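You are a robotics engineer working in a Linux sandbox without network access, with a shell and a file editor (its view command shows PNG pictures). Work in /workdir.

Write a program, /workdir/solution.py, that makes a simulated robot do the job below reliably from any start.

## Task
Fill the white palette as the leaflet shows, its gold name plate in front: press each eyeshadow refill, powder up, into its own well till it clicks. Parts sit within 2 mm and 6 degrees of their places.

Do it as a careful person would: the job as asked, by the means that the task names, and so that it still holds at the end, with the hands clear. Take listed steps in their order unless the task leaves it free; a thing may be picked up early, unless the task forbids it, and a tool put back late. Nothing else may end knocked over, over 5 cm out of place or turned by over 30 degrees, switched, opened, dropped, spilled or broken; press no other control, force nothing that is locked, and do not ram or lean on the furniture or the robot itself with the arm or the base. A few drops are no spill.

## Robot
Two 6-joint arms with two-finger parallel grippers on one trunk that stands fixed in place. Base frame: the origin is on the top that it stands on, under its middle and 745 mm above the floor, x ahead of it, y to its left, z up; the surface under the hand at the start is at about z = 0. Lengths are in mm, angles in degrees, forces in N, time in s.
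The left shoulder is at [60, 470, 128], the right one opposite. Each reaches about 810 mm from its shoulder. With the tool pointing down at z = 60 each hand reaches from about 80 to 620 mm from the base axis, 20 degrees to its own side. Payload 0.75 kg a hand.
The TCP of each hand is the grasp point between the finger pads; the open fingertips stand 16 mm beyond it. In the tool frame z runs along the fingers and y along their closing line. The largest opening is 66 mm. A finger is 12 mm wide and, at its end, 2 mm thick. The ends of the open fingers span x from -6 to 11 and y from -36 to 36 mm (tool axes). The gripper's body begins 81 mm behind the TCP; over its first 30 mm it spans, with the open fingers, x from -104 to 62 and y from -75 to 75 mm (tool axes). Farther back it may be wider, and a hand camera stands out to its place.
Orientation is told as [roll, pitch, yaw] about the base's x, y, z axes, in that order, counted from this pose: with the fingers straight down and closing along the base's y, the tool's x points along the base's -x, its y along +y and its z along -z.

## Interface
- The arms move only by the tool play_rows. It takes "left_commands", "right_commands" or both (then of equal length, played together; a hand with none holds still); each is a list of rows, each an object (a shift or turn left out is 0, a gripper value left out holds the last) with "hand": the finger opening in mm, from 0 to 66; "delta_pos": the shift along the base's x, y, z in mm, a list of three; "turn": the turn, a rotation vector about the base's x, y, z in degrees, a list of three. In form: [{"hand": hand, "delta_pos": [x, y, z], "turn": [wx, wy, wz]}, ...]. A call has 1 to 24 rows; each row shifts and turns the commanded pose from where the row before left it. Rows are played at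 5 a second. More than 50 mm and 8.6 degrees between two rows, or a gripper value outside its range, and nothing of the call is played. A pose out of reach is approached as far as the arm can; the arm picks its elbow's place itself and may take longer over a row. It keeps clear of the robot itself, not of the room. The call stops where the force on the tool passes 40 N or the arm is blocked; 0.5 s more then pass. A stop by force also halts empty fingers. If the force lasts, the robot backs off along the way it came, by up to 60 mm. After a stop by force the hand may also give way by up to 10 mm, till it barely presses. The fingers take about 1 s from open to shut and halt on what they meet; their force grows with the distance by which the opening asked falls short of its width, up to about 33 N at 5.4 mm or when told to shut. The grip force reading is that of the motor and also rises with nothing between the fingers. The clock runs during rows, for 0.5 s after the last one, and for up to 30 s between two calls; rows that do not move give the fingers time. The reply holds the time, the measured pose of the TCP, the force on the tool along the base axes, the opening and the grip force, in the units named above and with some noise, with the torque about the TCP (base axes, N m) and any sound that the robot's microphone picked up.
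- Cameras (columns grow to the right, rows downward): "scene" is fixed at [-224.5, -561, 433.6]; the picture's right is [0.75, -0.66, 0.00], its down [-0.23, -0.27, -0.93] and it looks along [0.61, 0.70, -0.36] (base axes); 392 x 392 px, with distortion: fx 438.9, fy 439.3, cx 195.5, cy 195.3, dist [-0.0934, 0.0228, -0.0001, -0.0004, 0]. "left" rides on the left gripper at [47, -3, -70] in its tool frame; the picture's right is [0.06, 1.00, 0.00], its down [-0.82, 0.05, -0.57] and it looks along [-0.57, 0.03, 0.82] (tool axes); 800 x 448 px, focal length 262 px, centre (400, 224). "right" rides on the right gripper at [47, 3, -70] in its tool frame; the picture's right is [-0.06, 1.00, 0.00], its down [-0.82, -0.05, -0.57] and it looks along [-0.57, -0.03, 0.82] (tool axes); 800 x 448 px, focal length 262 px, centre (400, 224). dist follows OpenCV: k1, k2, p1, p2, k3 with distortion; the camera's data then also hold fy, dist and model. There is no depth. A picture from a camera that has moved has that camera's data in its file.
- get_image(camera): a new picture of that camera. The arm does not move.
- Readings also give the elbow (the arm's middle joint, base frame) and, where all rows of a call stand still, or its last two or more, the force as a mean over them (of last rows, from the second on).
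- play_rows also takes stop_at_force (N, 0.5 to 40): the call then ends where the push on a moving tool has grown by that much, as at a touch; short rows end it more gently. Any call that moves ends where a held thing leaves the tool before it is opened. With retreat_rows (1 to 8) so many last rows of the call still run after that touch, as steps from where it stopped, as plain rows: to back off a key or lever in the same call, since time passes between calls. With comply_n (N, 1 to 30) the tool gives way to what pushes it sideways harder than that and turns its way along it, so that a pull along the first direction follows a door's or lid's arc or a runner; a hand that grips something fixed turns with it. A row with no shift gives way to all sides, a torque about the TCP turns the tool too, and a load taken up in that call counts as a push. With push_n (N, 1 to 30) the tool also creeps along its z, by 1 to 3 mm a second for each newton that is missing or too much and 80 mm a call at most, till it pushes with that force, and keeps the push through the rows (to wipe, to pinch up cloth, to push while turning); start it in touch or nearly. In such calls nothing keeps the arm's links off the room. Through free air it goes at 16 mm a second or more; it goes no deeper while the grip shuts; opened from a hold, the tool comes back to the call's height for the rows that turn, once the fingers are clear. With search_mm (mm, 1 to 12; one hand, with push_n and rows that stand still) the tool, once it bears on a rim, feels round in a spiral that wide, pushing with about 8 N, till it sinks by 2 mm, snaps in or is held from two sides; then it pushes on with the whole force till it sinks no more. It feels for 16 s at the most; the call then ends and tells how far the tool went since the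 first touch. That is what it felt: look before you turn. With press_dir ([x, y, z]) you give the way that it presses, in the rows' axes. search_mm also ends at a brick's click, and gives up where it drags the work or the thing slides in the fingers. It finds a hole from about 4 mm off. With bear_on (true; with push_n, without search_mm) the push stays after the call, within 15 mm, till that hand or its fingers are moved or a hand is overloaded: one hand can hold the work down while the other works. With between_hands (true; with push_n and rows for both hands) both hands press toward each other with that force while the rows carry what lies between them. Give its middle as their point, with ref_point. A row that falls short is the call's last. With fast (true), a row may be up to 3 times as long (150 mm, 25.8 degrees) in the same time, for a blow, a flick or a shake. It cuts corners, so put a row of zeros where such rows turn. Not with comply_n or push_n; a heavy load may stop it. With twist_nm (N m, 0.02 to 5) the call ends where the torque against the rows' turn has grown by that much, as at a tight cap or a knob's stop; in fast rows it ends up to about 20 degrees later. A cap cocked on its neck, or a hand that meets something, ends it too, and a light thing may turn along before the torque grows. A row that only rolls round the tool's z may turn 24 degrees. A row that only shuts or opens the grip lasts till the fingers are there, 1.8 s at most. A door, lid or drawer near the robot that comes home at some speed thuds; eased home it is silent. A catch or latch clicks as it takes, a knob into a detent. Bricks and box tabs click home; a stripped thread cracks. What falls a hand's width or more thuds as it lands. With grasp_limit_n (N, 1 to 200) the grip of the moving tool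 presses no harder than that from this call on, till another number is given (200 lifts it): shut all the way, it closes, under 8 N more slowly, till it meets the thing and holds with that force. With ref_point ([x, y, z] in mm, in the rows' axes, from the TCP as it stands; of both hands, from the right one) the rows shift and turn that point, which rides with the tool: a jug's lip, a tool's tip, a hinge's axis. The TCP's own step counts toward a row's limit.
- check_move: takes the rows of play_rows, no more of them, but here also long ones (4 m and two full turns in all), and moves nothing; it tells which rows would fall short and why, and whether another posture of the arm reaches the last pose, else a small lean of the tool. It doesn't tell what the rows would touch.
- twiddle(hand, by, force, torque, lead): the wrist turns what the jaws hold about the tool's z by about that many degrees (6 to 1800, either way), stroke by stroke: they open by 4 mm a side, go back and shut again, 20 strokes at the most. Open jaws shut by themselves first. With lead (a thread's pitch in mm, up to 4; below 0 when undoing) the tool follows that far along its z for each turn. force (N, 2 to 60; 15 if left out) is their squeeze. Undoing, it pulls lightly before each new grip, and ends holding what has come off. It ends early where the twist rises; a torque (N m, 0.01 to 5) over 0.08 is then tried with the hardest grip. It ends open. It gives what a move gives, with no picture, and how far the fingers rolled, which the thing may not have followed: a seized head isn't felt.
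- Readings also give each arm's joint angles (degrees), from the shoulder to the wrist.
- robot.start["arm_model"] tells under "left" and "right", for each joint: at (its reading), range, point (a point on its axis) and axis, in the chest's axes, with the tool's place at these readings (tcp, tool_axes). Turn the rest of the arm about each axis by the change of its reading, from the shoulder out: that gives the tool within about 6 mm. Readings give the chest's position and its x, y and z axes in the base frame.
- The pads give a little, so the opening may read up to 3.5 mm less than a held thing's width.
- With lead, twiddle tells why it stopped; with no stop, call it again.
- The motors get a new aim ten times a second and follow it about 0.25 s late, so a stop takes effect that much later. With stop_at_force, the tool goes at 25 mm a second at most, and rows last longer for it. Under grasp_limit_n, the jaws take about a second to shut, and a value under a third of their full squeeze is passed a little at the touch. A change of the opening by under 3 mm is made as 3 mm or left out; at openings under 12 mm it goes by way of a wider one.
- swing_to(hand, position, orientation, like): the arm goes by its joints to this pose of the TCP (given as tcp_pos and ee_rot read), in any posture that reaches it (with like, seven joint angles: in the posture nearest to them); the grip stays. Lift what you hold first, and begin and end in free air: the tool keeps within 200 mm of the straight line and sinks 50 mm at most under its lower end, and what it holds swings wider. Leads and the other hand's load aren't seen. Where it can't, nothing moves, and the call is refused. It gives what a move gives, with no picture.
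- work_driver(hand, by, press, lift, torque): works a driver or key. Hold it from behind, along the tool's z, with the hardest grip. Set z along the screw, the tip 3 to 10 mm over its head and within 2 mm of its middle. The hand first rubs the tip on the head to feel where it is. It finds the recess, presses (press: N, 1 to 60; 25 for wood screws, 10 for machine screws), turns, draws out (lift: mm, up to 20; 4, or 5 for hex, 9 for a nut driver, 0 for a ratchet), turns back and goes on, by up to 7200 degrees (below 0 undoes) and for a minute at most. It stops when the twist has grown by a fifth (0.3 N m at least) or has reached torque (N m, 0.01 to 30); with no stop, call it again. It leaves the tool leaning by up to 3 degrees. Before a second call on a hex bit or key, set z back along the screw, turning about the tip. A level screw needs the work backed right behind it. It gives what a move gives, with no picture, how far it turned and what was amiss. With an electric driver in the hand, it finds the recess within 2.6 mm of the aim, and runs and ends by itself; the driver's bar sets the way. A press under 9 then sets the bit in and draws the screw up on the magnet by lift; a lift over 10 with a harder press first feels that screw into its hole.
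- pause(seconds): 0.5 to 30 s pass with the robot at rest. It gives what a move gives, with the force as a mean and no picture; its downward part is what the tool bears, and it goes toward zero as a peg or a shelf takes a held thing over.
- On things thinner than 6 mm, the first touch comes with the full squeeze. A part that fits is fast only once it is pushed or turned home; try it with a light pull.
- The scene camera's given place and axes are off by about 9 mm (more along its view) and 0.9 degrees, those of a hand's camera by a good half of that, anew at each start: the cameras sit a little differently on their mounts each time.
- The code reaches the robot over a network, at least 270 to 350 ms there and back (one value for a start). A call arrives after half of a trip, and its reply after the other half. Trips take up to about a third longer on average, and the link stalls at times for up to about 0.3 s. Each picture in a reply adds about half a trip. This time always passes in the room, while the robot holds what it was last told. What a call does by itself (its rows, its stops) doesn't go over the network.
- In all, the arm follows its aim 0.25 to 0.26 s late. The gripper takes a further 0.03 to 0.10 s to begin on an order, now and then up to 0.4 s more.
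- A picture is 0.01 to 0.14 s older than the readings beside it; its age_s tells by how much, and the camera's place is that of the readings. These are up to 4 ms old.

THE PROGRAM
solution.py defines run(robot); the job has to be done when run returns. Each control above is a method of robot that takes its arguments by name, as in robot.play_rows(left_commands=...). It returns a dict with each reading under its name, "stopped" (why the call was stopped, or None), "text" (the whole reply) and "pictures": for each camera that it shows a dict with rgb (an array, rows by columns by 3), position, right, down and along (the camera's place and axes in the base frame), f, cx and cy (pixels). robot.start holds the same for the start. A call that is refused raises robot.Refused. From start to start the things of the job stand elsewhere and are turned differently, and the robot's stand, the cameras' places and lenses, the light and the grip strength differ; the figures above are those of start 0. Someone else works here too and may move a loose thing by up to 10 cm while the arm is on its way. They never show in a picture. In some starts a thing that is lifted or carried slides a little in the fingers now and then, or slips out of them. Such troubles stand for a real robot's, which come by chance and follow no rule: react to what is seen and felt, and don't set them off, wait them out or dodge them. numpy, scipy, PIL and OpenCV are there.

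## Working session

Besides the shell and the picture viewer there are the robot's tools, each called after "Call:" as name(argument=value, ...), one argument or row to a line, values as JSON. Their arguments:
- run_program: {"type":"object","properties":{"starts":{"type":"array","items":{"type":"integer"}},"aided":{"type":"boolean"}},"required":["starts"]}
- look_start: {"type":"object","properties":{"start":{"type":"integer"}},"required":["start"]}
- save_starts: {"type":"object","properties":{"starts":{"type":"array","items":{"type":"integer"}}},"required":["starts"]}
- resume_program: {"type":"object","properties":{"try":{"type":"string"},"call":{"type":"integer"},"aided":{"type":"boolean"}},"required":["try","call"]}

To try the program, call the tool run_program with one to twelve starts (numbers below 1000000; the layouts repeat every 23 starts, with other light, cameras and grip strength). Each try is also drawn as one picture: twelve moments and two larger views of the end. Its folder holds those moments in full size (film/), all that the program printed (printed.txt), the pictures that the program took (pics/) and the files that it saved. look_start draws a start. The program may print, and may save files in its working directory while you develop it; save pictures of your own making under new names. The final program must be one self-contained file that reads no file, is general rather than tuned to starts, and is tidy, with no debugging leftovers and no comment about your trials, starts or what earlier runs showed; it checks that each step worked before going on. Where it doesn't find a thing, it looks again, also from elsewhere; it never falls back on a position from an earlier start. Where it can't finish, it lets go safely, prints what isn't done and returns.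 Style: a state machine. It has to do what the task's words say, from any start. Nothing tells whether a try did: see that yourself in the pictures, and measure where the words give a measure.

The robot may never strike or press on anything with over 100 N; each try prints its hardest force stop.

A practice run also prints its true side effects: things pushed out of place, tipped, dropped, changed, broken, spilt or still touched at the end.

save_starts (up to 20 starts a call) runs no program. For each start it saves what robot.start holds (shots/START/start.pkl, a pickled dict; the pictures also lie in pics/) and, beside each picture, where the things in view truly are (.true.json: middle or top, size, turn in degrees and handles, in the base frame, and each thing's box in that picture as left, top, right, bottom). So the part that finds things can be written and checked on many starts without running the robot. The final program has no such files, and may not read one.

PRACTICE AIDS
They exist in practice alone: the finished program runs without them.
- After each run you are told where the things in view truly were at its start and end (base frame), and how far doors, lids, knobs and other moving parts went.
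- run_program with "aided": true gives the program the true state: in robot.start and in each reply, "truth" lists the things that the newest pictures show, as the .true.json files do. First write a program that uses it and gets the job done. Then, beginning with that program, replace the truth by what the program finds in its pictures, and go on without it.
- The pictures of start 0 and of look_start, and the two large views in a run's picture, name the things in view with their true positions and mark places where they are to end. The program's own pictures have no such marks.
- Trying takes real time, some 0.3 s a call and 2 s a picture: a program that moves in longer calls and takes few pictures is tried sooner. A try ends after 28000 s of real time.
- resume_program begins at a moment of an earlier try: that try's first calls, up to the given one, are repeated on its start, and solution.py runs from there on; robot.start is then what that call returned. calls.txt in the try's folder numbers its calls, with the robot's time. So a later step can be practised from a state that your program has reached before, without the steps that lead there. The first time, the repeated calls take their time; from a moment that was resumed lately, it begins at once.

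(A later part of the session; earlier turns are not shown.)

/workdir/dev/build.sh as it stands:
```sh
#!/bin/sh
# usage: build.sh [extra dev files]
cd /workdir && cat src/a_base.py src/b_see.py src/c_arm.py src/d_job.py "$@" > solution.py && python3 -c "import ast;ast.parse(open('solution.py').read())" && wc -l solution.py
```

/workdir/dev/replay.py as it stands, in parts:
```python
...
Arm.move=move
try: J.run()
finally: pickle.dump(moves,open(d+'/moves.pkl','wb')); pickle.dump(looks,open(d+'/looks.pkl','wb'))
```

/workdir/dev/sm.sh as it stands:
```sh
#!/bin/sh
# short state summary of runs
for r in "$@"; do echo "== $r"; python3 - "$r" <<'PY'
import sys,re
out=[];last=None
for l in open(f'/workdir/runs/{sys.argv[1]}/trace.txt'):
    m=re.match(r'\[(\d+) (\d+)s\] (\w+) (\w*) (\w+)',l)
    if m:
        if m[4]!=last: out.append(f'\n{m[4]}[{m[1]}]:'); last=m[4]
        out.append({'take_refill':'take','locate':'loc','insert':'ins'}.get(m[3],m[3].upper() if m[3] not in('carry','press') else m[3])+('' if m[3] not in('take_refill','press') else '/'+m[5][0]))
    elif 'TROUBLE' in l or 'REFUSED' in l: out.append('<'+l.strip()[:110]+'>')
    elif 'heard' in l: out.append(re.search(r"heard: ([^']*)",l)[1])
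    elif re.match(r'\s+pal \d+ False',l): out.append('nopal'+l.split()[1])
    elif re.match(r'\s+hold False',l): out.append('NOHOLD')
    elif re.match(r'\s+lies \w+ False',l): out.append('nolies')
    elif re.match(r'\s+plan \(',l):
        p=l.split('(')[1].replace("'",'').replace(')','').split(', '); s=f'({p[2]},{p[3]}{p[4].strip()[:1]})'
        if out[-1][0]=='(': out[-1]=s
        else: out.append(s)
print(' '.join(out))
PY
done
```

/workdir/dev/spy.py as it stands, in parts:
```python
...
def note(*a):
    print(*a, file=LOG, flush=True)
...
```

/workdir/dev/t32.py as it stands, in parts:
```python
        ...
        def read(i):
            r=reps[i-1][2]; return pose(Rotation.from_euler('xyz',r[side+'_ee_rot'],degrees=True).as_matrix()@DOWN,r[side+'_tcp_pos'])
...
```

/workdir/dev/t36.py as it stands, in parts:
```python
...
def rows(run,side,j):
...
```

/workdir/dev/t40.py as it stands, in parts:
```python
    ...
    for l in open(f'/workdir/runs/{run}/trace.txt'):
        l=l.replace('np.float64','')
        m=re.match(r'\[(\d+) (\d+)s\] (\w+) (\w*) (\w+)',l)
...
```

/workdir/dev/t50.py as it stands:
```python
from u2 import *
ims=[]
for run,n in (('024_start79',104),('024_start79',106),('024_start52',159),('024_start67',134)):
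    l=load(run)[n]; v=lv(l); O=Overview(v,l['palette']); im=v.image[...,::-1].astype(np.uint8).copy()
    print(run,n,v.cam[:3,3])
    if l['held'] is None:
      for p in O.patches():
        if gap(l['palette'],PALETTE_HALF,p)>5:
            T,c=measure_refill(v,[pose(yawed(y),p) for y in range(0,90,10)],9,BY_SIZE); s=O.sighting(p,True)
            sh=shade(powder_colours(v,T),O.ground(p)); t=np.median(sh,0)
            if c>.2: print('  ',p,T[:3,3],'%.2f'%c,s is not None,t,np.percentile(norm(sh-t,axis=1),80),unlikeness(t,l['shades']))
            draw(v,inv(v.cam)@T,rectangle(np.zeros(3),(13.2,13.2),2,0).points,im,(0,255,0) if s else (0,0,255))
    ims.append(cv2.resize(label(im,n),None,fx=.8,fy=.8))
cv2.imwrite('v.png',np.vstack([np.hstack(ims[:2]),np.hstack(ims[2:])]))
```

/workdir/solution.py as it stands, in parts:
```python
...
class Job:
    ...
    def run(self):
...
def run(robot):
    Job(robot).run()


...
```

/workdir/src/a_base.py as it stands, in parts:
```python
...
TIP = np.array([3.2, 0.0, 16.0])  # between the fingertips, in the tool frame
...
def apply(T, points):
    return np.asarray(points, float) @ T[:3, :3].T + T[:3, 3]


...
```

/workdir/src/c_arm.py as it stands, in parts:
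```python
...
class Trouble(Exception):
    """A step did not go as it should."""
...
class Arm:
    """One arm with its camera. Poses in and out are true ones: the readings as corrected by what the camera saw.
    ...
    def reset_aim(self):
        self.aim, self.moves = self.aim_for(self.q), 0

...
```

View /workdir/dev/v.png

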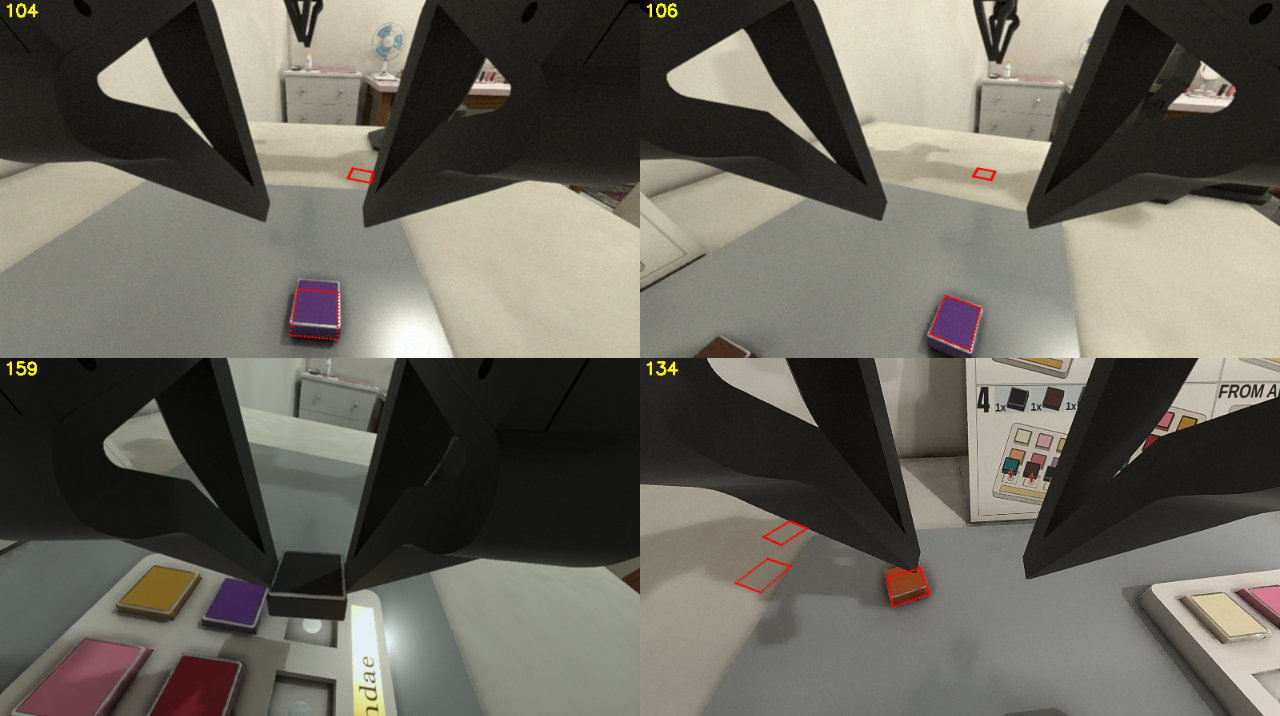

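```bash
cd /workdir; grep -H "TROUBLE" runs/0[12]*/trace.txt | cut -c1-170 | sed 's/trace.txt://' | tail -40; grep -A12 -B6 TROUBLE runs/022_start4/trace.txt | sed 's/np.float64//g; s/array//g' | cut -c1-200 | head -40; ls dev/inj* 2>/dev/null
```

```text
runs/020_start8/   TROUBLE the right arm cannot reach [280.  58.  76.]
runs/020_start8/   TROUBLE the right arm cannot reach [280.  58.  76.]
runs/020_start8/   TROUBLE the right arm cannot reach [280.  58.  76.]
runs/020_start8/   TROUBLE the right arm cannot reach [280.  58.  76.]
runs/020_start8/   TROUBLE the right arm cannot reach [280.  58.  76.]
runs/020_start8/   TROUBLE the right arm cannot reach [280.  58.  76.]
runs/020_start8/   TROUBLE the right arm cannot reach [280.  58.  76.]
runs/020_start8/   TROUBLE the right arm cannot reach [280.  58.  76.]
runs/020_start8/   TROUBLE the right arm cannot reach [280.  58.  76.]
runs/020_start8/   TROUBLE the right arm cannot reach [280.  58.  76.]
runs/020_start8/   TROUBLE the right arm cannot reach [280.  58.  76.]
runs/020_start8/   TROUBLE the right arm cannot reach [280.  58.  76.]
runs/020_start8/   TROUBLE the right arm cannot reach [280.  58.  76.]
runs/020_start8/   TROUBLE the right arm cannot reach [280.  58.  76.]
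runs/020_start8/   TROUBLE the right arm cannot reach [280.  58.  76.]
runs/020_start8/   TROUBLE the right arm cannot reach [280.  58.  76.]
runs/020_start8/   TROUBLE the right arm cannot reach [280.  58.  76.]
runs/020_start8/   TROUBLE the right arm cannot reach [280.  58.  76.]
runs/020_start8/   TROUBLE the right arm cannot reach [280.  58.  76.]
runs/020_start8/   TROUBLE the right arm cannot reach [280.  58.  76.]
runs/020_start8/   TROUBLE the right arm cannot reach [280.  58.  76.]
runs/020_start8/   TROUBLE the right arm cannot reach [280.  58.  76.]
runs/020_start8/   TROUBLE the right arm cannot reach [280.  58.  76.]
runs/020_start8/   TROUBLE the right arm cannot reach [280.  58.  76.]
runs/020_start8/   TROUBLE the right arm cannot reach [280.  58.  76.]
runs/020_start8/   TROUBLE the right arm cannot reach [280.  58.  76.]
runs/020_start8/   TROUBLE the right arm cannot reach [280.  58.  76.]
runs/020_start8/   TROUBLE the right arm cannot reach [280.  58.  76.]
runs/020_start8/   TROUBLE the right arm cannot reach [280.  58.  76.]
runs/020_start8/   TROUBLE the right arm cannot reach [280.  58.  76.]
runs/021_start19/   TROUBLE the palette is out of reach
runs/021_start19/   TROUBLE the palette is out of reach
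runs/021_start19/   TROUBLE the palette is out of reach
runs/021_start19/   TROUBLE the palette is out of reach
runs/022_start13/   TROUBLE the fingers missed the refill
runs/022_start4/   TROUBLE the right arm stopped: stopped in row 8 (right hand): the held thing left the tool; the commanded pose is now the measured one
runs/022_start4/   TROUBLE the left arm cannot reach [277. -68.  50.]
runs/023_start40/   TROUBLE the refill is not where it was
runs/023_start58/   TROUBLE the refill is not where it was
runs/024_start66/   TROUBLE the refill is not where it was
     pal 6 (([285. , -19.1]), (170.5), ([-0.1,  0.7]), (0.3)) true ([289.0, -16.0, 17.0], 172.0)
     stock {'brown': (369, -203), 'red': (365, 110), 'cream': (367, -273), 'black': (305, 147), 'orange': (367, 181), 'pink': (244, 113), 'gold': (249, -200), 'purple': (246, -270), 'teal': (253, 197)
[6 20s] turn_palette  left
     pal 9 (([292.2, -20.1]), (170.7), ([ 1.3, -0.1]), (-1.1)) true ([289.0, -16.0, 17.0], 172.0)
     pal 11 (([291.4, -18.7]), (170.4), ([ 1.1, -0.1]), (-2.4)) true ([289.0, -16.0, 17.0], 172.0)
   call 15 play_rows [] stopped in row 8 (right hand): the held thing left the tool; the commanded pose is now the measured one
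   TROUBLE the right arm stopped: stopped in row 8 (right hand): the held thing left the tool; the commanded pose is now the measured one
[15 43s] recover  right
[17 46s] survey  right
     pal 19 (([292.4, -24.3]), (177.6), ([ 1.2, -0.6]), (-0.8)) true ([289.0, -21.0, 17.0], 179.0)
     stock {'brown': (369, -203), 'red': (372, 111), 'cream': (367, -273), 'black': (313, 147), 'orange': (374, 175), 'pink': (244, 113), 'gold': (249, -200), 'purple': (246, -270), 'teal': (253, 197)
[19 50s] turn_palette  right
     pal 21 (([291.5, -24.7]), (177.5), ([ 1.2, -0.1]), (-1.0)) true ([289.0, -21.0, 17.0], 179.0)
     pal 23 (([291.5, -24.1]), (177.6), ([ 1.1, -0.1]), (-1.2)) true ([289.0, -21.0, 17.0], 179.0)
     pal 31 (([290.8, -24. ]), (-90.2), ([ 1.2, -0.6]), (-0.7)) true ([288.0, -20.0, 17.0], -89.0)
[31 78s] locate gold right
     plan ('right', 89, 0, 44, '')
     pal 33 (([294.4, -23.1]), (-89.9), ([ 1.3, -0.9]), (-1.0)) true ([288.0, -20.0, 17.0], -89.0)
     stock {'brown': (367, -200), 'red': (372, 111), 'cream': (367, -273), 'black': (313, 147), 'orange': (374, 175), 'pink': (256, 113), 'purple': (246, -270), 'teal': (253, 197), 'gold': (248, -197)
--
[200 434s] carry black left
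     pal 202 (([307. , -14.7]), (-86.5), ([0.1, 1. ]), (0.5)) true ([306.0, -12.0, 17.0], -85.0)
     hold True [-0.3 -0.   1.5  0.  -6.1  0. ] at [-16.5 -12.7  55.4] [-9.1  2.8 -0.5] z [39.5 40.9 44.2] 28.9
     pal 204 (([306.7, -14.1]), (-86.7), ([0.4, 0.8]), (0.2)) true ([306.0, -12.0, 17.0], -85.0)
     hold True [-0.3 -0.   1.5  0.  -6.1  0. ] at [-4.8 -6.7 29.1] [-8.9  9.1  0.2] z [11.7 16.3 16.4] 28.9
[204 440s] insert black left
   TROUBLE the left arm cannot reach [277. -68.  50.]
[205 444s] recover black left
[207 448s] set_down black left
     pal 209 (([302.4, -15.9]), (-87.0), ([-0. ,  1.3]), (-0.1)) true ([306.0, -12.0, 17.0], -85.0)
     stock {'brown': (356, -202), 'teal': (253, 197)} true ([238.0, 102.0, 49.0], -84.0, 2)
     hold True [-0.3 -0.   1.5  0.  -6.1  0. ] at [-164.8  -20.2   29.5] [-1.   0.4  0.3] z [16.2 16.4 16.7] 28.9
[213 461s] locate black left
     plan ('right', 93, 12, 44, '')
     pal 216 False true ([306.0, -12.0, 17.0], -85.0)
     stock {'brown': (356, -202), 'teal': (257, 195), 'black': (239, 97)} true ([236.0, 101.0, 16.0], -84.0, 0)
     plan ('right', 95, 12, 44, '')
[216 472s] take_refill black right
[224 489s] carry black right
```

```bash
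cd /workdir/dev; cat > inj_drop.py <<'E'

def inject(job, spy):
    rng = np.random.default_rng(int(abs(spy.start['left_tcp_pos'][0]) * 10))
    plan = {int(k): w for k, w in zip(rng.permutation(9)[:4], ['rise', 'travel', 'travel', 'near'])}
    old = Arm.play
    def play(self, rows):
        import sys
        stack = []
        f = sys._getframe(1)
        while f: stack.append(f.f_code.co_name); f = f.f_back
        w = plan.get(job.k)
        if job.held is not None and w and 'move' in stack:
            hit = w == 'rise' and 'take_refill' in stack or w == 'travel' and 'carry' in stack and 'travel' in stack or w == 'near' and 'carry' in stack and 'travel' not in stack
            if hit:
                del plan[job.k]
                m = max(1, int(len(rows) * rng.uniform(0.25, 0.9)))
                old(self, rows[:m]); old(self, [{'hand': 36.0}, {}]); old(self, [{'hand': 0.0}, {}])
                note('   TROUBLE injected drop', w, apply(self.now, TIP))
                self.reset_aim()
                raise Trouble('the held thing left the tool')
        return old(self, rows)
    Arm.play = play
E
./build.sh dev/spy.py dev/inj_drop.py
```

```text
1477 solution.py
```

Call:
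run_program(
  starts=[97,100,101,103,113,114],
  aided=true,
)

```text
start 97: the program ran to its end; ended at 620 s after 317 calls; force stops 0; side effects: none; picture: runs/025_start97/film.png
truly, at the start (base frame, mm): white refill palette middle [297.0, -40.0, 17.0], turned -90.0 degrees; cream eyeshadow refill middle [380.0, -259.0, 16.0], turned 161.0 degrees; pink eyeshadow refill middle [245.0, 115.0, 16.0], turned -90.0 degrees; gold eyeshadow refill middle [253.0, -191.0, 16.0], turned -60.0 degrees; orange eyeshadow refill middle [365.0, 185.0, 16.0], turned -90.0 degrees; red eyeshadow refill middle [365.0, 115.0, 16.0], turned -90.0 degrees; purple eyeshadow refill middle [245.0, -265.0, 16.0], turned -90.0 degrees; teal eyeshadow refill middle [245.0, 185.0, 16.0], turned -90.0 degrees; brown eyeshadow refill middle [365.0, -195.0, 16.0], turned -90.0 degrees; black eyeshadow refill middle [305.0, 150.0, 16.0], turned -90.0 degrees; grey work board middle [325.0, -40.0, 5.0], turned -90.0 degrees; palette leaflet middle [592.0, -40.0, 133.0], turned -90.0 degrees
truly, at the end (base frame, mm): white refill palette middle [312.0, -36.0, 17.0], turned -90.0 degrees; cream eyeshadow refill middle [366.0, 11.0, 25.0], turned 179.0 degrees; pink eyeshadow refill middle [366.0, -35.0, 25.0], turned -90.0 degrees; gold eyeshadow refill middle [367.0, -81.0, 25.0], turned 0.0 degrees; orange eyeshadow refill middle [320.0, 11.0, 25.0], turned -90.0 degrees; red eyeshadow refill middle [320.0, -35.0, 25.0], turned -89.0 degrees; purple eyeshadow refill middle [321.0, -81.0, 25.0], turned -90.0 degrees; teal eyeshadow refill middle [274.0, 10.0, 25.0], turned -89.0 degrees; brown eyeshadow refill middle [274.0, -36.0, 25.0], turned 1.0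 degrees; black eyeshadow refill middle [275.0, -82.0, 25.0], turned -89.0 degrees
carry: the held thing left the tool
take_refill: the held thing left the tool
carry: the held thing left the tool
carry: the held thing left the tool
All refills have clicked into their wells.
calls 317 t 620 cpu 63

start 100: the program ran to its end; ended at 793 s after 379 calls; force stops 0; side effects: none; picture: runs/025_start100/film.png
truly, at the start (base frame, mm): white refill palette middle [297.0, 60.0, 17.0], turned -90.0 degrees; cream eyeshadow refill middle [365.0, -165.0, 16.0], turned -90.0 degrees; pink eyeshadow refill middle [245.0, 215.0, 16.0], turned -90.0 degrees; gold eyeshadow refill middle [245.0, -95.0, 16.0], turned -90.0 degrees; orange eyeshadow refill middle [365.0, 285.0, 16.0], turned -90.0 degrees; red eyeshadow refill middle [365.0, 215.0, 16.0], turned -90.0 degrees; purple eyeshadow refill middle [245.0, -165.0, 16.0], turned -90.0 degrees; teal eyeshadow refill middle [245.0, 285.0, 16.0], turned -90.0 degrees; brown eyeshadow refill middle [368.0, -84.0, 16.0], turned 178.0 degrees; black eyeshadow refill middle [305.0, 250.0, 16.0], turned -90.0 degrees; grey work board middle [325.0, 60.0, 5.0], turned -90.0 degrees; palette leaflet middle [592.0, 60.0, 133.0], turned -90.0 degrees
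truly, at the end (base frame, mm): white refill palette middle [311.0, 54.0, 17.0], turned -91.0 degrees; cream eyeshadow refill middle [366.0, 98.0, 25.0], turned 179.0 degrees; pink eyeshadow refill middle [365.0, 53.0, 25.0], turned -91.0 degrees; gold eyeshadow refill middle [365.0, 7.0, 25.0], turned -91.0 degrees; orange eyeshadow refill middle [320.0, 99.0, 25.0], turned 179.0 degrees; red eyeshadow refill middle [319.0, 53.0, 25.0], turned 179.0 degrees; purple eyeshadow refill middle [319.0, 7.0, 25.0], turned -91.0 degrees; teal eyeshadow refill middle [274.0, 100.0, 25.0], turned -180.0 degrees; brown eyeshadow refill middle [273.0, 54.0, 25.0], turned 178.0 degrees; black eyeshadow refill middle [273.0, 8.0, 25.0], turned -180.0 degrees; grey work board middle [325.0, 60.0, 5.0], turned -90.0 degrees
take_refill: the held thing left the tool
take_refill: the refill is not where it was
carry: the held thing left the tool
carry: the held thing left the tool
take_refill: the refill is not where it was
carry: the held thing left the tool
All refills have clicked into their wells.
calls 379 t 793 cpu 85

start 101: the program ran to its end; ended at 753 s after 375 calls; force stops 0; side effects: none; picture: runs/025_start101/film.png
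truly, at the start (base frame, mm): white refill palette middle [297.0, 10.0, 17.0], turned -90.0 degrees; cream eyeshadow refill middle [365.0, -215.0, 16.0], turned -90.0 degrees; pink eyeshadow refill middle [245.0, 165.0, 16.0], turned -90.0 degrees; gold eyeshadow refill middle [245.0, -145.0, 16.0], turned -90.0 degrees; orange eyeshadow refill middle [378.0, 218.0, 16.0], turned -82.0 degrees; red eyeshadow refill middle [365.0, 165.0, 16.0], turned -90.0 degrees; purple eyeshadow refill middle [245.0, -215.0, 16.0], turned -90.0 degrees; teal eyeshadow refill middle [245.0, 235.0, 16.0], turned -90.0 degrees; brown eyeshadow refill middle [361.0, -163.0, 16.0], turned 78.0 degrees; black eyeshadow refill middle [305.0, 200.0, 16.0], turned -90.0 degrees; grey work board middle [325.0, 10.0, 5.0], turned -90.0 degrees; palette leaflet middle [594.0, 21.0, 133.0], turned -90.0 degrees
truly, at the end (base frame, mm): white refill palette middle [314.0, 11.0, 17.0], turned -88.0 degrees; cream eyeshadow refill middle [367.0, 59.0, 25.0], turned 2.0 degrees; pink eyeshadow refill middle [368.0, 13.0, 25.0], turned -88.0 degrees; gold eyeshadow refill middle [369.0, -33.0, 25.0], turned -89.0 degrees; orange eyeshadow refill middle [321.0, 58.0, 25.0], turned -177.0 degrees; red eyeshadow refill middle [322.0, 12.0, 25.0], turned -178.0 degrees; purple eyeshadow refill middle [323.0, -34.0, 25.0], turned -89.0 degrees; teal eyeshadow refill middle [275.0, 56.0, 25.0], turned -87.0 degrees; brown eyeshadow refill middle [276.0, 10.0, 25.0], turned 91.0 degrees; black eyeshadow refill middle [277.0, -36.0, 25.0], turned -88.0 degrees
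carry: the held thing left the tool
take_refill: the refill is not where it was
take_refill: the held thing left the tool
take_refill: the refill is not where it was
carry: the held thing left the tool
carry: the held thing left the tool
All refills have clicked into their wells.
calls 375 t 753 cpu 71

start 103: the program ran to its end; ended at 853 s after 389 calls; force stops 0; side effects: none; picture: runs/025_start103/film.png
truly, at the start (base frame, mm): white refill palette middle [297.0, 60.0, 17.0], turned -90.0 degrees; cream eyeshadow refill middle [365.0, -165.0, 16.0], turned -90.0 degrees; pink eyeshadow refill middle [245.0, 215.0, 16.0], turned -90.0 degrees; gold eyeshadow refill middle [245.0, -95.0, 16.0], turned -90.0 degrees; orange eyeshadow refill middle [365.0, 285.0, 16.0], turned -90.0 degrees; red eyeshadow refill middle [370.0, 221.0, 16.0], turned -171.0 degrees; purple eyeshadow refill middle [245.0, -165.0, 16.0], turned -90.0 degrees; teal eyeshadow refill middle [245.0, 285.0, 16.0], turned -90.0 degrees; brown eyeshadow refill middle [358.0, -113.0, 16.0], turned 38.0 degrees; black eyeshadow refill middle [306.0, 238.0, 16.0], turned 139.0 degrees; grey work board middle [325.0, 60.0, 5.0], turned -90.0 degrees; palette leaflet middle [592.0, 60.0, 133.0], turned -90.0 degrees
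truly, at the end (base frame, mm): white refill palette middle [307.0, 51.0, 17.0], turned -91.0 degrees; cream eyeshadow refill middle [362.0, 96.0, 25.0], turned 0.0 degrees; pink eyeshadow refill middle [361.0, 50.0, 25.0], turned -91.0 degrees; gold eyeshadow refill middle [360.0, 4.0, 25.0], turned -91.0 degrees; orange eyeshadow refill middle [316.0, 96.0, 25.0], turned 179.0 degrees; red eyeshadow refill middle [315.0, 50.0, 25.0], turned 180.0 degrees; purple eyeshadow refill middle [314.0, 4.0, 25.0], turned -92.0 degrees; teal eyeshadow refill middle [252.0, 170.0, 16.0], turned -176.0 degrees; brown eyeshadow refill middle [269.0, 51.0, 25.0], turned 88.0 degrees; black eyeshadow refill middle [268.0, 5.0, 25.0], turned 90.0 degrees; grey work board middle [325.0, 60.0, 5.0], turned -90.0 degrees
carry: the held thing left the tool
take_refill: the held thing left the tool
carry: the held thing left the tool
carry: the held thing left the tool
Not done: well 9, its refill was not found.
calls 389 t 852 cpu 83

start 113: the program ran to its end; ended at 871 s after 390 calls; force stops 0; side effects: none; picture: runs/025_start113/film.png
truly, at the start (base frame, mm): white refill palette middle [297.0, -90.0, 17.0], turned -90.0 degrees; cream eyeshadow refill middle [365.0, -315.0, 16.0], turned -90.0 degrees; pink eyeshadow refill middle [245.0, 65.0, 16.0], turned -90.0 degrees; gold eyeshadow refill middle [238.0, -229.0, 16.0], turned 167.0 degrees; orange eyeshadow refill middle [365.0, 135.0, 16.0], turned -90.0 degrees; red eyeshadow refill middle [365.0, 65.0, 16.0], turned -90.0 degrees; purple eyeshadow refill middle [245.0, -315.0, 16.0], turned -90.0 degrees; teal eyeshadow refill middle [245.0, 135.0, 16.0], turned -90.0 degrees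; brown eyeshadow refill middle [381.0, -231.0, 16.0], turned -57.0 degrees; black eyeshadow refill middle [305.0, 100.0, 16.0], turned -90.0 degrees; grey work board middle [325.0, -90.0, 5.0], turned -90.0 degrees; palette leaflet middle [595.0, -89.0, 133.0], turned -90.0 degrees
truly, at the end (base frame, mm): white refill palette middle [311.0, -75.0, 17.0], turned -89.0 degrees; cream eyeshadow refill middle [365.0, -28.0, 25.0], turned 0.0 degrees; pink eyeshadow refill middle [365.0, -74.0, 25.0], turned -90.0 degrees; gold eyeshadow refill middle [366.0, -120.0, 25.0], turned -180.0 degrees; orange eyeshadow refill middle [333.0, 28.0, 16.0], turned 33.0 degrees; red eyeshadow refill middle [319.0, -75.0, 25.0], turned -90.0 degrees; purple eyeshadow refill middle [320.0, -120.0, 25.0], turned 0.0 degrees; teal eyeshadow refill middle [273.0, -29.0, 25.0], turned -90.0 degrees; brown eyeshadow refill middle [273.0, -75.0, 25.0], turned 1.0 degrees; black eyeshadow refill middle [274.0, -121.0, 25.0], turned -91.0 degrees; grey work board middle [325.0, -90.0, 5.0], turned -90.0 degrees
carry: the held thing left the tool
carry: the held thing left the tool
take_refill: the held thing left the tool
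carry: the held thing left the tool
Not done: well 6, its refill was not found.
calls 390 t 871 cpu 100

start 114: the program ran to its end; ended at 702 s after 334 calls; force stops 0; side effects: none; picture: runs/025_start114/film.png
truly, at the start (base frame, mm): white refill palette middle [297.0, 60.0, 17.0], turned -90.0 degrees; cream eyeshadow refill middle [365.0, -165.0, 16.0], turned -90.0 degrees; pink eyeshadow refill middle [245.0, 215.0, 16.0], turned -90.0 degrees; gold eyeshadow refill middle [245.0, -95.0, 16.0], turned -90.0 degrees; orange eyeshadow refill middle [365.0, 285.0, 16.0], turned -90.0 degrees; red eyeshadow refill middle [365.0, 215.0, 16.0], turned -90.0 degrees; purple eyeshadow refill middle [245.0, -165.0, 16.0], turned -90.0 degrees; teal eyeshadow refill middle [245.0, 285.0, 16.0], turned -90.0 degrees; brown eyeshadow refill middle [365.0, -95.0, 16.0], turned -90.0 degrees; black eyeshadow refill middle [305.0, 250.0, 16.0], turned -90.0 degrees; grey work board middle [325.0, 60.0, 5.0], turned -90.0 degrees; palette leaflet middle [592.0, 60.0, 133.0], turned -90.0 degrees
truly, at the end (base frame, mm): white refill palette middle [313.0, 56.0, 17.0], turned -93.0 degrees; cream eyeshadow refill middle [369.0, 99.0, 25.0], turned -92.0 degrees; pink eyeshadow refill middle [367.0, 53.0, 25.0], turned -92.0 degrees; gold eyeshadow refill middle [364.0, 7.0, 25.0], turned -92.0 degrees; orange eyeshadow refill middle [323.0, 102.0, 25.0], turned 176.0 degrees; red eyeshadow refill middle [321.0, 56.0, 25.0], turned 176.0 degrees; purple eyeshadow refill middle [318.0, 10.0, 25.0], turned -93.0 degrees; teal eyeshadow refill middle [277.0, 104.0, 25.0], turned 178.0 degrees; brown eyeshadow refill middle [275.0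, 58.0, 25.0], turned -93.0 degrees; black eyeshadow refill middle [272.0, 12.0, 25.0], turned 176.0 degrees; grey work board middle [325.0, 60.0, 5.0], turned -90.0 degrees
carry: the held thing left the tool
carry: the held thing left the tool
take_refill: the refill is not where it was
take_refill: the held thing left the tool
carry: the held thing left the tool
All refills have clicked into their wells.
calls 334 t 702 cpu 58
```

```bash
cd /workdir; t(){ sed 's/np.float64//g; s/array//g' runs/$1/trace.txt; }; for r in 97 100 101 103 113 114; do echo == $r; t 025_start$r | grep -A7 'injected' | grep -E 'injected|stock' | sed -E 's/stock \{.*\} true/ true/' | cut -c1-100 | paste -s -d' ' | sed 's/TROUBLE injected drop/\n/g'; done; cd dev; sh sm.sh 025_start103 025_start113 025_start100 025_start101 | sed 's/nopal[0-9]* //g; s/nolies //g; s/<TROUBLE the held thing left the tool>//g' | grep -E '==|TROUBLE'
```

```text
== 97
   
 near [340.3 -88.9  48.6]       true ([339.0, -98.0, 32.0], -1.0, 0)    
 rise [243.6 117.3  52.1]       true ([246.0, 115.0, 16.0], -98.0, 0)    
 travel [336.9  95.1  66.9]       true ([334.0, 93.0, 16.0], -88.0, 0)    
 travel [298.3  78.6  63.7]       true ([298.0, 78.0, 16.0], -90.0, 0)
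== 100
   
 rise [248.7 218.8  35.9]       true ([245.0, 215.0, 16.0], -87.0, 0)    
 travel [356.1  67.1  70.1]       true ([369.0, 84.0, 35.0], -116.0, 15)    
 near [307.3  75.9  61. ]       true ([286.0, 91.0, 32.0], -149.0, 0)    
 travel [259.2 209.1  65.5]       true ([255.0, 206.0, 16.0], -131.0, 0)
== 101
   
 travel [314.6 -43.7  70.4]       true ([314.0, -77.0, 23.0], -89.0, 42)    
 rise [248.5 171.3  37.3]       true ([245.0, 166.0, 16.0], -87.0, 0)    
 near [308.1  34.3  65.2]       true ([287.0, 36.0, 32.0], -165.0, 0)    
 travel [320.1 -86.2  64.4]       true ([324.0, -101.0, 16.0], 86.0, 0)
== 103
   
 travel [283.4 -50.   68.1]       true ([281.0, -55.0, 16.0], -90.0, 0)    
 rise [243.2 219.3  27.9]       true ([244.0, 216.0, 16.0], -90.0, 0)    
 near [298.6   3.4  57.1]       true ([295.0, -7.0, 32.0], -110.0, 0)    
 travel [257.8 139.8  72.6]       true ([252.0, 170.0, 16.0], -176.0, 180)
== 113
   
 near [303.8 -95.1  64.6]       true ([312.0, -100.0, 34.0], -104.0, 21)    
 travel [320.2  -2.5  70.3]       true ([333.0, 28.0, 16.0], 33.0, 180)    
 rise [304.7  99.9  45.3]       true ([305.0, 99.0, 16.0], -91.0, 0)    
 travel [ 350.9 -187.5   63. ]       true ([347.0, -187.0, 16.0], -42.0, 0)
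== 114
   
 travel [ 263.5 -119.7   62.9]       true ([261.0, -122.0, 16.0], -95.0, 0)    
 near [262.1  18.9  55.7]       true ([256.0, 26.0, 32.0], -174.0, 0)    
 rise [417.8 -91.4  60.1]       true ([416.0, -97.0, 16.0], -88.0, 0)    
 travel [263.  135.1  69.4]       true ([284.0, 210.0, 16.0], -109.0, 0)
== 025_start103
gold[9]: loc (12,44) (12,44) take/l carry <TROUBLE injected drop travel [283.4 -50.   68.1]>  RECOVER SURVEY loc (12,44) (12,44) take/l carry ins press/l snap 
pink[47]: loc (0,44) take/l <TROUBLE injected drop rise [243.2 219.3  27.9]>  RECOVER SURVEY loc (0,44) take/l carry ins press/l snap 
purple[126]: loc (12,44) take/r carry <TROUBLE injected drop near [298.6   3.4  57.1]>  RECOVER SURVEY loc (0,44r) (0,44r) take/r SET_DOWN loc (12,44) take/r carry ins press/r snap 
teal[278]: loc (0,44) (0,44) take/l carry <TROUBLE injected drop travel [257.8 139.8  72.6]>  RECOVER SURVEY SURVEY 
== 025_start113
red[99]: loc (24,44) (24,44) take/r carry <TROUBLE injected drop near [303.8 -95.1  64.6]>  RECOVER SURVEY loc (0,44r) (0,44r) take/r SET_DOWN loc (0,44) (0,44) take/r carry ins press/r snap 
orange[159]: loc (12,44) take/l carry <TROUBLE injected drop travel [320.2  -2.5  70.3]>  RECOVER SURVEY SURVEY 
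black[265]: loc (24,44) (24,44) take/r <TROUBLE injected drop rise [304.7  99.9  45.3]>  RECOVER SURVEY loc (0,44r) take/l SET_DOWN loc (0,44) take/r carry ins press/r snap 
brown[322]: loc (0,44) take/r carry <TROUBLE injected drop travel [ 350.9 -187.5   63. ]>  RECOVER SURVEY loc (0,44) take/r carry ins press/r snap 
== 025_start100
pink[41]: loc (0,44) take/l <TROUBLE injected drop rise [248.7 218.8  35.9]>  RECOVER SURVEY loc (0,44) take/l carry ins press/l snap 
cream[80]: loc (0,44r) (0,44r) take/r SET_DOWN loc (12,44) (12,44) take/l <TROUBLE the refill is not where it was> RECOVER SURVEY loc (24,44) (24,44) take/l carry <TROUBLE injected drop travel [356.1  67.1  70.1]>  RECOVER SURVEY loc (0,44r) (0,44r) take/l SET_DOWN loc (0,44) (12,44) take/l carry ins press/l snap 
red[188]: loc (0,44) take/l carry <TROUBLE injected drop near [307.3  75.9  61. ]>  RECOVER SURVEY loc (0,44r) (0,44r) take/l SET_DOWN loc (0,44) (0,44r) take/l SET_DOWN loc (12,44) (0,44r) take/l <TROUBLE the refill is not where it was> RECOVER SURVEY loc (12,44) (12,44) take/l carry ins press/l snap 
teal[335]: loc (0,44) take/l carry <TROUBLE injected drop travel [259.2 209.1  65.5]>  RECOVER SURVEY loc (0,44) take/l carry ins press/l snap 
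== 025_start101
gold[8]: loc (12,44) take/r carry <TROUBLE injected drop travel [314.6 -43.7  70.4]>  RECOVER SURVEY loc (0,44r) (0,44r) take/r <TROUBLE the refill is not where it was> RECOVER SURVEY loc (12,44) take/r carry ins press/r press/r press/r press/r SURVEY loc (0,44r) take/r SET_DOWN loc (12,44) take/r carry ins press/r snap 
pink[107]: loc (12,44) take/l <TROUBLE injected drop rise [248.5 171.3  37.3]>  RECOVER SURVEY loc (12,44) take/l carry ins press/l snap 
red[193]: loc (0,44) take/l <TROUBLE the refill is not where it was> RECOVER SURVEY loc (12,44) take/l carry <TROUBLE injected drop near [308.1  34.3  65.2]>  RECOVER SURVEY loc (0,44r) (0,44r) take/r SET_DOWN loc (12,44) (12,44) take/l carry ins press/l snap 
brown[305]: loc (0,44) take/r carry <TROUBLE injected drop travel [320.1 -86.2  64.4]>  RECOVER SURVEY loc (0,44) take/r carry ins press/r snap 
```

```bash
cd /workdir; t(){ sed 's/np.float64//g; s/array//g' runs/$1/trace.txt | sed -E "s/stock \{.*('$2': \([^)]*\)).*\} true/stock \1 true/; s/stock \{.*\} true/stock - true/" | cut -c1-170; }; t 025_start100 red | awk '/injected drop near/,/snap/' | grep -v ' pal '; echo; t 025_start101 gold | awk '/injected drop travel \[314/,/survey gold right/{if(c++>0&&0)next} /injected drop travel \[314/{p=1} p&&n++<62' | grep -v ' pal '; cd dev; for r in 100 101; do python3 replay.py ../runs/025_start$r 2>&1 | tail -1 & done; wait
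```

```text
   TROUBLE injected drop near [307.3  75.9  61. ]
   TROUBLE the held thing left the tool
[203 438s] recover red left
[204 439s] survey red left
     lies red False ([286.0, 91.0, 32.0], -149.0, 0)
     stock 'red': (292, 98, 37) true ([286.0, 91.0, 32.0], -149.0, 0)
[206 442s] locate red left
     plan ('left', -62, 0, 44, 'relay')
     lies red False ([286.0, 91.0, 32.0], -149.0, 0)
     stock 'red': (291, 95, 36) true ([286.0, 91.0, 32.0], -149.0, 0)
     plan ('left', -62, 0, 44, 'relay')
[208 447s] take_refill red left
[215 460s] set_down red left
     stock - true ([234.0, -48.0, 57.0], -180.0, 2)
     hold True [-0.3  0.  -0.5  0.   0.1  0. ] at [112.2 -68.2  37.7] [-0.1  0.2  0.1] z [24.6 24.7 24.7] 29.1
[221 474s] locate red left
     plan ('left', -94, 0, 44, '')
     lies red False ([235.0, -51.0, 16.0], -180.0, 0)
     stock 'red': (241, -46, 20) true ([235.0, -51.0, 16.0], -180.0, 0)
     plan ('left', -93, 0, 44, 'relay')
[223 476s] take_refill red left
[230 491s] set_down red left
     stock - true ([242.0, -56.0, 57.0], -180.0, 1)
     hold True [-0.7  0.  -2.2  0.   0.   0. ] at [116.2 -70.6  36. ] [ 0.1 -0.   0.1] z [22.9 22.9 23. ] 29.1
[236 503s] locate red left
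     plan ('left', -94, 12, 44, '')
     stock 'red': (246, -42, 31) true ([241.0, -56.0, 16.0], -180.0, 0)
     plan ('left', -93, 0, 44, 'relay')
[238 506s] take_refill red left
   TROUBLE the refill is not where it was
[240 512s] recover red left
[240 512s] survey red left
     stock 'red': (245, -51) true ([241.0, -56.0, 16.0], -180.0, 0)
[242 517s] locate red left
     plan ('left', -94, 12, 44, '')
     stock 'red': (246, -51) true ([241.0, -56.0, 16.0], -180.0, 0)
     plan ('left', -94, 12, 44, '')
[244 521s] take_refill red left
[251 535s] carry red left
     hold True [-0.   0.  -0.5  0.  -0.2  0. ] at [-9.3 -2.4 54.9] [-8.4  9.5  0.8] z [37.6 41.9 42.5] 29.1
     hold True [-0.   0.  -0.5  0.  -0.2  0. ] at [-6.5 -7.2 29.2] [-9.1  9.1  0. ] z [11.8 16.5 16.5] 29.1
[255 542s] insert red left
     hold True [-0.   0.  -0.5  0.  -0.2  0. ] at [3.1 1.5 9.9] [-9.2  9.   0.4] z [-7.5 -2.8 -2.7] 29.1
[260 552s] press red left
     lies red True ([314.0, 57.0, 26.0], 179.0, 0)
   call 264 play_rows ['heard: snap'] None

   TROUBLE injected drop travel [314.6 -43.7  70.4]
   TROUBLE the held thing left the tool
[21 52s] recover gold right
[22 53s] survey gold right
     lies gold False ([314.0, -77.0, 23.0], -89.0, 42)
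     stock 'gold': (311, -67, 36) true ([314.0, -77.0, 23.0], -89.0, 42)
[24 56s] locate gold right
     plan ('right', 95, 0, 44, 'relay')
     lies gold False ([314.0, -77.0, 23.0], -89.0, 42)
     stock 'gold': (311, -71, 33) true ([314.0, -77.0, 23.0], -89.0, 42)
     plan ('right', 100, 0, 44, 'relay')
[26 62s] take_refill gold right
   TROUBLE the refill is not where it was
[28 66s] recover gold right
[29 68s] survey gold right
     lies gold False ([314.0, -77.0, 23.0], -89.0, 42)
     stock 'gold': (307, -71, 43) true ([314.0, -77.0, 23.0], -89.0, 42)
[31 72s] locate gold right
     plan ('right', 92, 0, 44, 'relay')
     stock 'gold': (303, -67) true ([314.0, -77.0, 23.0], -89.0, 42)
     plan ('right', 97, 12, 44, '')
[33 79s] take_refill gold right
[40 93s] carry gold right
     hold True [-4.8  0.  -0.5  0.   0.1  0. ] at [-9.9 24.3 54.1] [10.2 12.7  1.6] z [35.7 41.1 42.2] 29.0
     hold True [-4.8  0.  -0.5  0.   0.1  0. ] at [-3.5  7.  27.5] [ 9.3  8.8 -0. ] z [10.1 14.7 14.9] 29.0
[44 99s] insert gold right
     hold True [-4.8  0.  -0.5  0.   0.1  0. ] at [ 6.8 -1.4  9.3] [ 9.1  9.  -0.2] z [-8.1 -3.4 -3.4] 29.0
[49 109s] press gold right
     lies gold True ([353.0, -33.0, 28.0], -90.0, 16)
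[54 118s] press gold right
     lies gold True ([353.0, -32.0, 28.0], -90.0, 16)
[59 127s] press gold right
     lies gold True ([353.0, -32.0, 28.0], -89.0, 16)
[64 137s] press gold right
     lies gold True ([354.0, -32.0, 28.0], -89.0, 16)
[66 139s] survey gold right
     lies gold True ([354.0, -32.0, 28.0], -89.0, 16)
     stock 'gold': (350, -23, 35) true ([354.0, -32.0, 28.0], -89.0, 16)
[69 144s] locate gold right
     plan ('right', 95, 0, 44, 'relay')
     lies gold True ([354.0, -32.0, 28.0], -89.0, 16)
     stock 'gold': (351, -25, 35) true ([354.0, -32.0, 28.0], -89.0, 16)
     plan ('right', 94, 0, 44, 'relay')
[71 149s] take_refill gold right
[78 162s] set_down gold right
     stock - true ([233.0, -115.0, 53.0], -90.0, 2)
     hold True [-2.3 -0.   0.   0.   0.8  0. ] at [-80.  120.6  35.2] [-1.5  1.  -0.7] z [21.5 22.  22.3] 29.0
[84 174s] locate gold right
AssertionError
AssertionError
```

```bash
cd /workdir/dev; python3 - <<'E'
s=open('replay.py').read()
s=s.replace("try: J.run()","full=open(d+'/solution.py').read()\nif '\\ndef inject(' in full:\n    note=lambda *a:None\n    exec(full[full.index('\\ndef inject('):]); inject(J,r)\ntry: J.run()")
open('replay.py','w').write(s)
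E
for r in 100 101; do python3 replay.py ../runs/025_start$r 2>&1 | tail -1 & done; wait;for r in 103 113; do python3 replay.py ../runs/025_start$r 2>&1 | tail -1 & done; wait
sed -i "s/for run,n in .*/for run,n in [(a.split(':')[0],int(a.split(':')[1])) for a in sys.argv[1:]]:/" t50.py; python3 t50.py 025_start100:223 025_start100:238 025_start101:33 025_start101:39
```

```text
All refills have clicked into their wells.
All refills have clicked into their wells.
Not done: well 9, its refill was not found.
Not done: well 6, its refill was not found.
025_start100 223 [237.92   2.21 176.09]
   [242. -46.  22.] [241.14 -47.36  19.11] 1.54 True [ 1.08 -0.08 -0.31] 0.058647163 [5.07 3.14 8.05 3.79 0.2  2.61 9.52 4.86 8.2 ]
   [372. -88.  22.] [371.91 -89.21  22.48] 1.00 True [ 0.35  0.15 -0.35] 0.026647005 [2.55 2.44 3.06 3.14 2.79 2.19 3.42 0.39 5.07]
025_start100 238 [243.9   14.29 170.39]
   [246. -48.  22.] [246.8  -49.27  20.54] 0.28 False [ 1.07 -0.08 -0.31] 0.046641298 [5.04 3.11 7.98 3.76 0.21 2.59 9.43 4.79 8.16]
   [370. -86.  22.] [368.95 -84.91  23.  ] 0.31 False [ 0.34  0.15 -0.36] 0.025333207 [2.55 2.47 3.07 3.16 2.81 2.21 3.39 0.4  5.06]
025_start101 33 [ 265.88 -120.81  182.79]
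   [322. 154.  22.] [324.81 160.63  17.38] 0.40 True [ 1.05 -0.07 -0.28] 0.09643371 [4.92 2.88 7.66 3.58 0.16 2.51 9.12 4.47 8.03]
   [302. -72.  22.] [302.99 -72.18  22.17] 0.31 False [ 0.28  0.67 -0.21] 0.04054755 [0.54 4.38 4.38 5.63 3.99 2.25 6.6  3.57 5.53]
   [498. -66.  22.] [492.86 -64.37  24.59] 0.26 False [ 0.21  0.37 -0.16] 0.40164277 [1.39 3.18 2.39 4.29 3.53 2.25 4.06 1.97 4.72]
025_start101 39 [ 317.03 -124.43   98.12]
   [312. -64.  22.] [309.88 -63.42  24.16] 0.43 False [ 0.27  0.6  -0.32] 0.06208169 [1.   4.18 4.06 5.31 3.8  2.24 5.96 3.04 5.33]
```

View /workdir/dev/v.png

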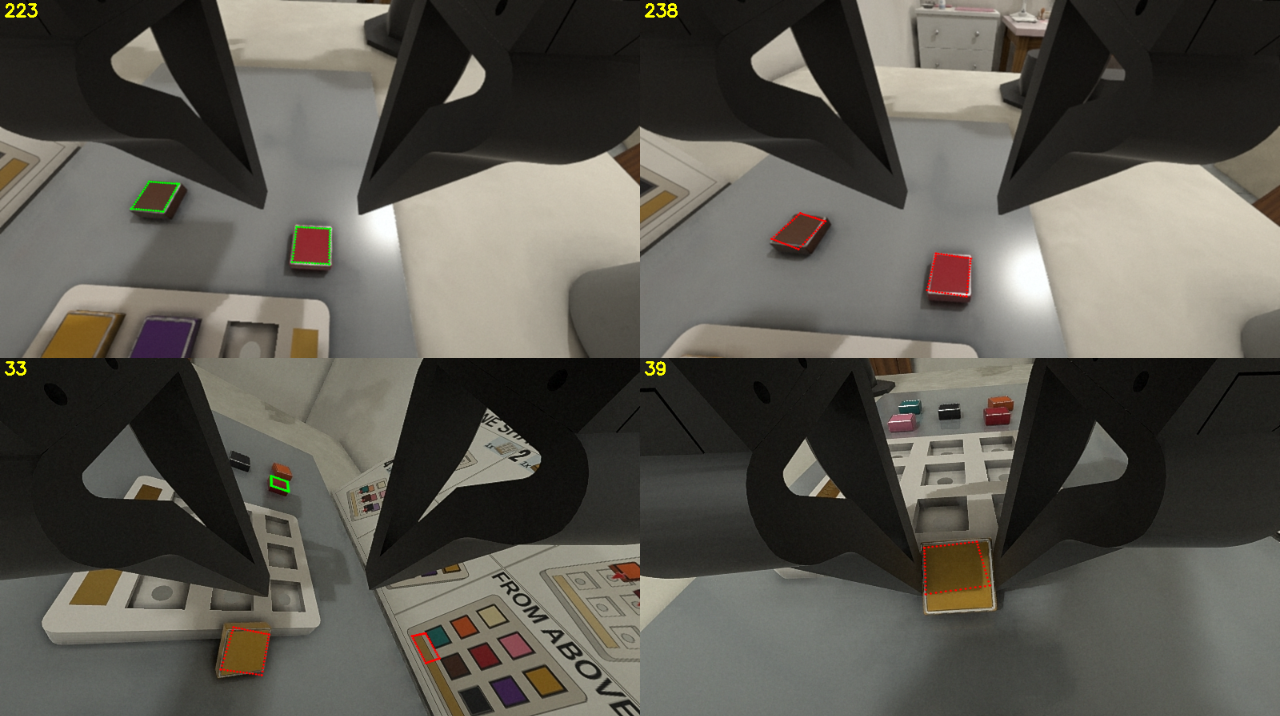

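```bash
cd /workdir; sed 's/np.float64//g; s/array//g' runs/025_start100/trace.txt | grep -E ' pal (2[0-6][0-9]) ' | cut -c1-150; cd dev; cat t11.py; cat > t51.py <<'E'
import re,sys,glob,numpy as np
num=lambda s:[float(x) for x in re.findall(r'-?\d+\.?\d*',s)]
R=[]
for f in sorted(glob.glob('/workdir/runs/02[3-9]_*/trace.txt')):
    P=[];st=None
    for l in open(f):
        l=l.replace('np.float64','')
        m=re.match(r'\[(\d+) (\d+)s\] (\w+) (\w*) (\w+)',l)
        if m: st=m[3]
        if re.match(r'\s+pal \d+ \(',l) and 'true (' in l:
            v=num(l); P.append((st,v))
    for st,v in P: R.append((f.split('/')[3],st,*v))
for st in sorted({r[1] for r in R}):
    A=np.array([r[2:] for r in R if r[1]==st])
    print(st,len(A),'tilt',np.percentile(np.hypot(A[:,4],A[:,5]),[50,95,100]).round(1),'z',np.percentile(abs(A[:,6]),[50,95,100]).round(1),'xy',np.percentile(np.hypot(A[:,1]-A[:,7],A[:,2]-A[:,8]),[50,95,100]).round(1))
for r in R:
    if np.hypot(r[6],r[7])>5.5 or abs(r[8])>8: print(r)
E
python3 t51.py
```

```text
     pal 200 (([308.2,  63.3]), (-94.3), ([-1.4, -0.7]), (-2.1)) true ([305.0, 59.0, 17.0], -90.0)
     pal 206 (([308.7,  64.7]), (-94.7), ([-1.7, -0.1]), (-0.3)) true ([305.0, 59.0, 17.0], -90.0)
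     pal 208 (([307.7,  63.3]), (-94.4), ([-2.3, -0.1]), (-0.9)) true ([305.0, 59.0, 17.0], -90.0)
     pal 217 False true ([305.0, 59.0, 17.0], -90.0)
     pal 223 (([318. ,  60.1]), (-94.4), ([-1.2,  0.1]), (-2.3)) true ([305.0, 59.0, 17.0], -90.0)
     pal 232 False true ([305.0, 59.0, 17.0], -90.0)
     pal 238 False true ([305.0, 59.0, 17.0], -90.0)
     pal 242 (([317.1,  60.1]), (-94.4), ([-1.7,  0.4]), (-1.8)) true ([305.0, 59.0, 17.0], -90.0)
     pal 244 False true ([305.0, 59.0, 17.0], -90.0)
     pal 253 (([308.1,  64.4]), (-94.8), ([-1.3, -0.3]), (-0.0)) true ([305.0, 59.0, 17.0], -90.0)
     pal 255 (([307.8,  64. ]), (-95.0), ([-1.3, -0.2]), (-0.3)) true ([305.0, 59.0, 17.0], -90.0)
     pal 258 (([309.4,  62.4]), (-95.1), ([-1.4, -0.2]), (-0.0)) true ([306.0, 57.0, 17.0], -91.0)
     pal 262 (([311.1,  62.7]), (-95.0), ([-1.8, -0.3]), (-0.4)) true ([306.0, 57.0, 17.0], -91.0)
     pal 267 False true ([306.0, 57.0, 17.0], -91.0)
from u2 import *
ims=[]; S=[]; t0=time.time()
for run in sys.argv[1:]:
  for n,l in load(run).items():
    if l['palette'] is None or l['state']=='take_refill' or l['state']=='measure': continue
    v=lv(l); f,e=wells_of(l); F=find_palette(v,f,e,l['palette'])
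    if F is None and l['state'] in('locate','survey','set_down'): continue
    T,sc,sh=fit_palette(v,inv(v.cam)@l['palette'] if F is None else F,f,e,(10,7,5,3,2) if F is None else (3,2),[10,10,3,1,1,5])
    t=l['truth']['white refill palette']; P=v.cam@T
    if F is not None: S.append([sc,sh,norm(P[:2,3]-t['centre'][:2]),abs(wrap(yaw_of(P)-t['yaw'])),tilt_of(P),abs(P[2,3]-25)])
    if F is None or sh<0.8 or sc<110 or S[-1][4]>3 or S[-1][5]>6:
        print(run,n,l['state'],l['k'],F is not None,sc,'%.2f'%sh,np.array(S[-1][2:]) if F is not None else '')
        ims.append(label(palette_detail(v,T,f,e),n))
print(len(S),time.time()-t0); print(np.percentile(S,[0,1,5,50,95,100],axis=0))
if ims: mont(ims[:8],2,1)
begin 14 tilt [2.4 4.1 4.3] z [0.8 2.6 3. ] xy [ 7.4 16.  20. ]
carry 440 tilt [2.5 4.1 6. ] z [ 2.   4.4 10.2] xy [ 4.1 10.4 17.6]
insert 217 tilt [2.5 4.2 6. ] z [ 1.8  4.4 10.5] xy [ 4.2  9.8 15.4]
inspect 43 tilt [2.6 4.4 4.5] z [1.  2.5 3.3] xy [ 4.7  9.5 11.9]
locate 169 tilt [2.3 4.1 5.6] z [1.1 3.7 6.8] xy [ 7.1 17.9 28. ]
press 222 tilt [2.4 4.1 6.1] z [1.3 3.4 7. ] xy [ 4.4 10.9 15.2]
seek_palette 1 tilt [4.1 4.1 4.1] z [2. 2. 2.] xy [3.2 3.2 3.2]
set_down 17 tilt [2.5 3.9 5.5] z [1.2 3.  5.5] xy [ 5.8 22.5 22.8]
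survey 163 tilt [2.4 4.2 6.2] z [1.2 2.9 4.7] xy [ 5.3 15.  25.1]
turn_palette 9 tilt [1.  2.9 2.9] z [1.3 3.1 3.1] xy [1.9 7.3 7.7]
('024_start61', 'survey', 3.0, 295.0, 49.5, -91.1, -1.5, -6.0, -2.4, 297.0, 60.0, 17.0, -90.0)
('024_start61', 'set_down', 64.0, 301.3, 45.1, -93.6, -1.5, -5.3, -5.5, 300.0, 56.0, 17.0, -91.0)
('024_start61', 'carry', 104.0, 300.8, 47.6, -92.7, -2.3, -5.5, -9.5, 301.0, 55.0, 17.0, -92.0)
('024_start61', 'carry', 106.0, 301.3, 48.3, -92.8, -2.5, -5.4, -9.8, 301.0, 55.0, 17.0, -92.0)
('024_start61', 'insert', 110.0, 303.0, 50.9, -92.3, -2.6, -5.4, -9.7, 302.0, 57.0, 17.0, -91.0)
('024_start61', 'press', 114.0, 302.3, 49.0, -92.3, -2.1, -5.7, -6.8, 302.0, 57.0, 17.0, -91.0)
('024_start61', 'locate', 192.0, 310.7, 44.4, -93.6, -2.8, -4.9, -2.4, 307.0, 50.0, 17.0, -91.0)
('024_start61', 'carry', 201.0, 306.6, 41.4, -92.0, -2.1, -5.5, -10.2, 307.0, 50.0, 17.0, -91.0)
('024_start61', 'carry', 203.0, 307.0, 41.6, -92.2, -1.9, -5.5, -9.8, 307.0, 50.0, 17.0, -91.0)
('024_start61', 'insert', 206.0, 308.4, 44.0, -92.7, -2.0, -5.4, -10.5, 308.0, 52.0, 17.0, -92.0)
('024_start61', 'press', 210.0, 307.8, 42.7, -92.3, -1.4, -5.7, -7.0, 308.0, 52.0, 17.0, -92.0)
```

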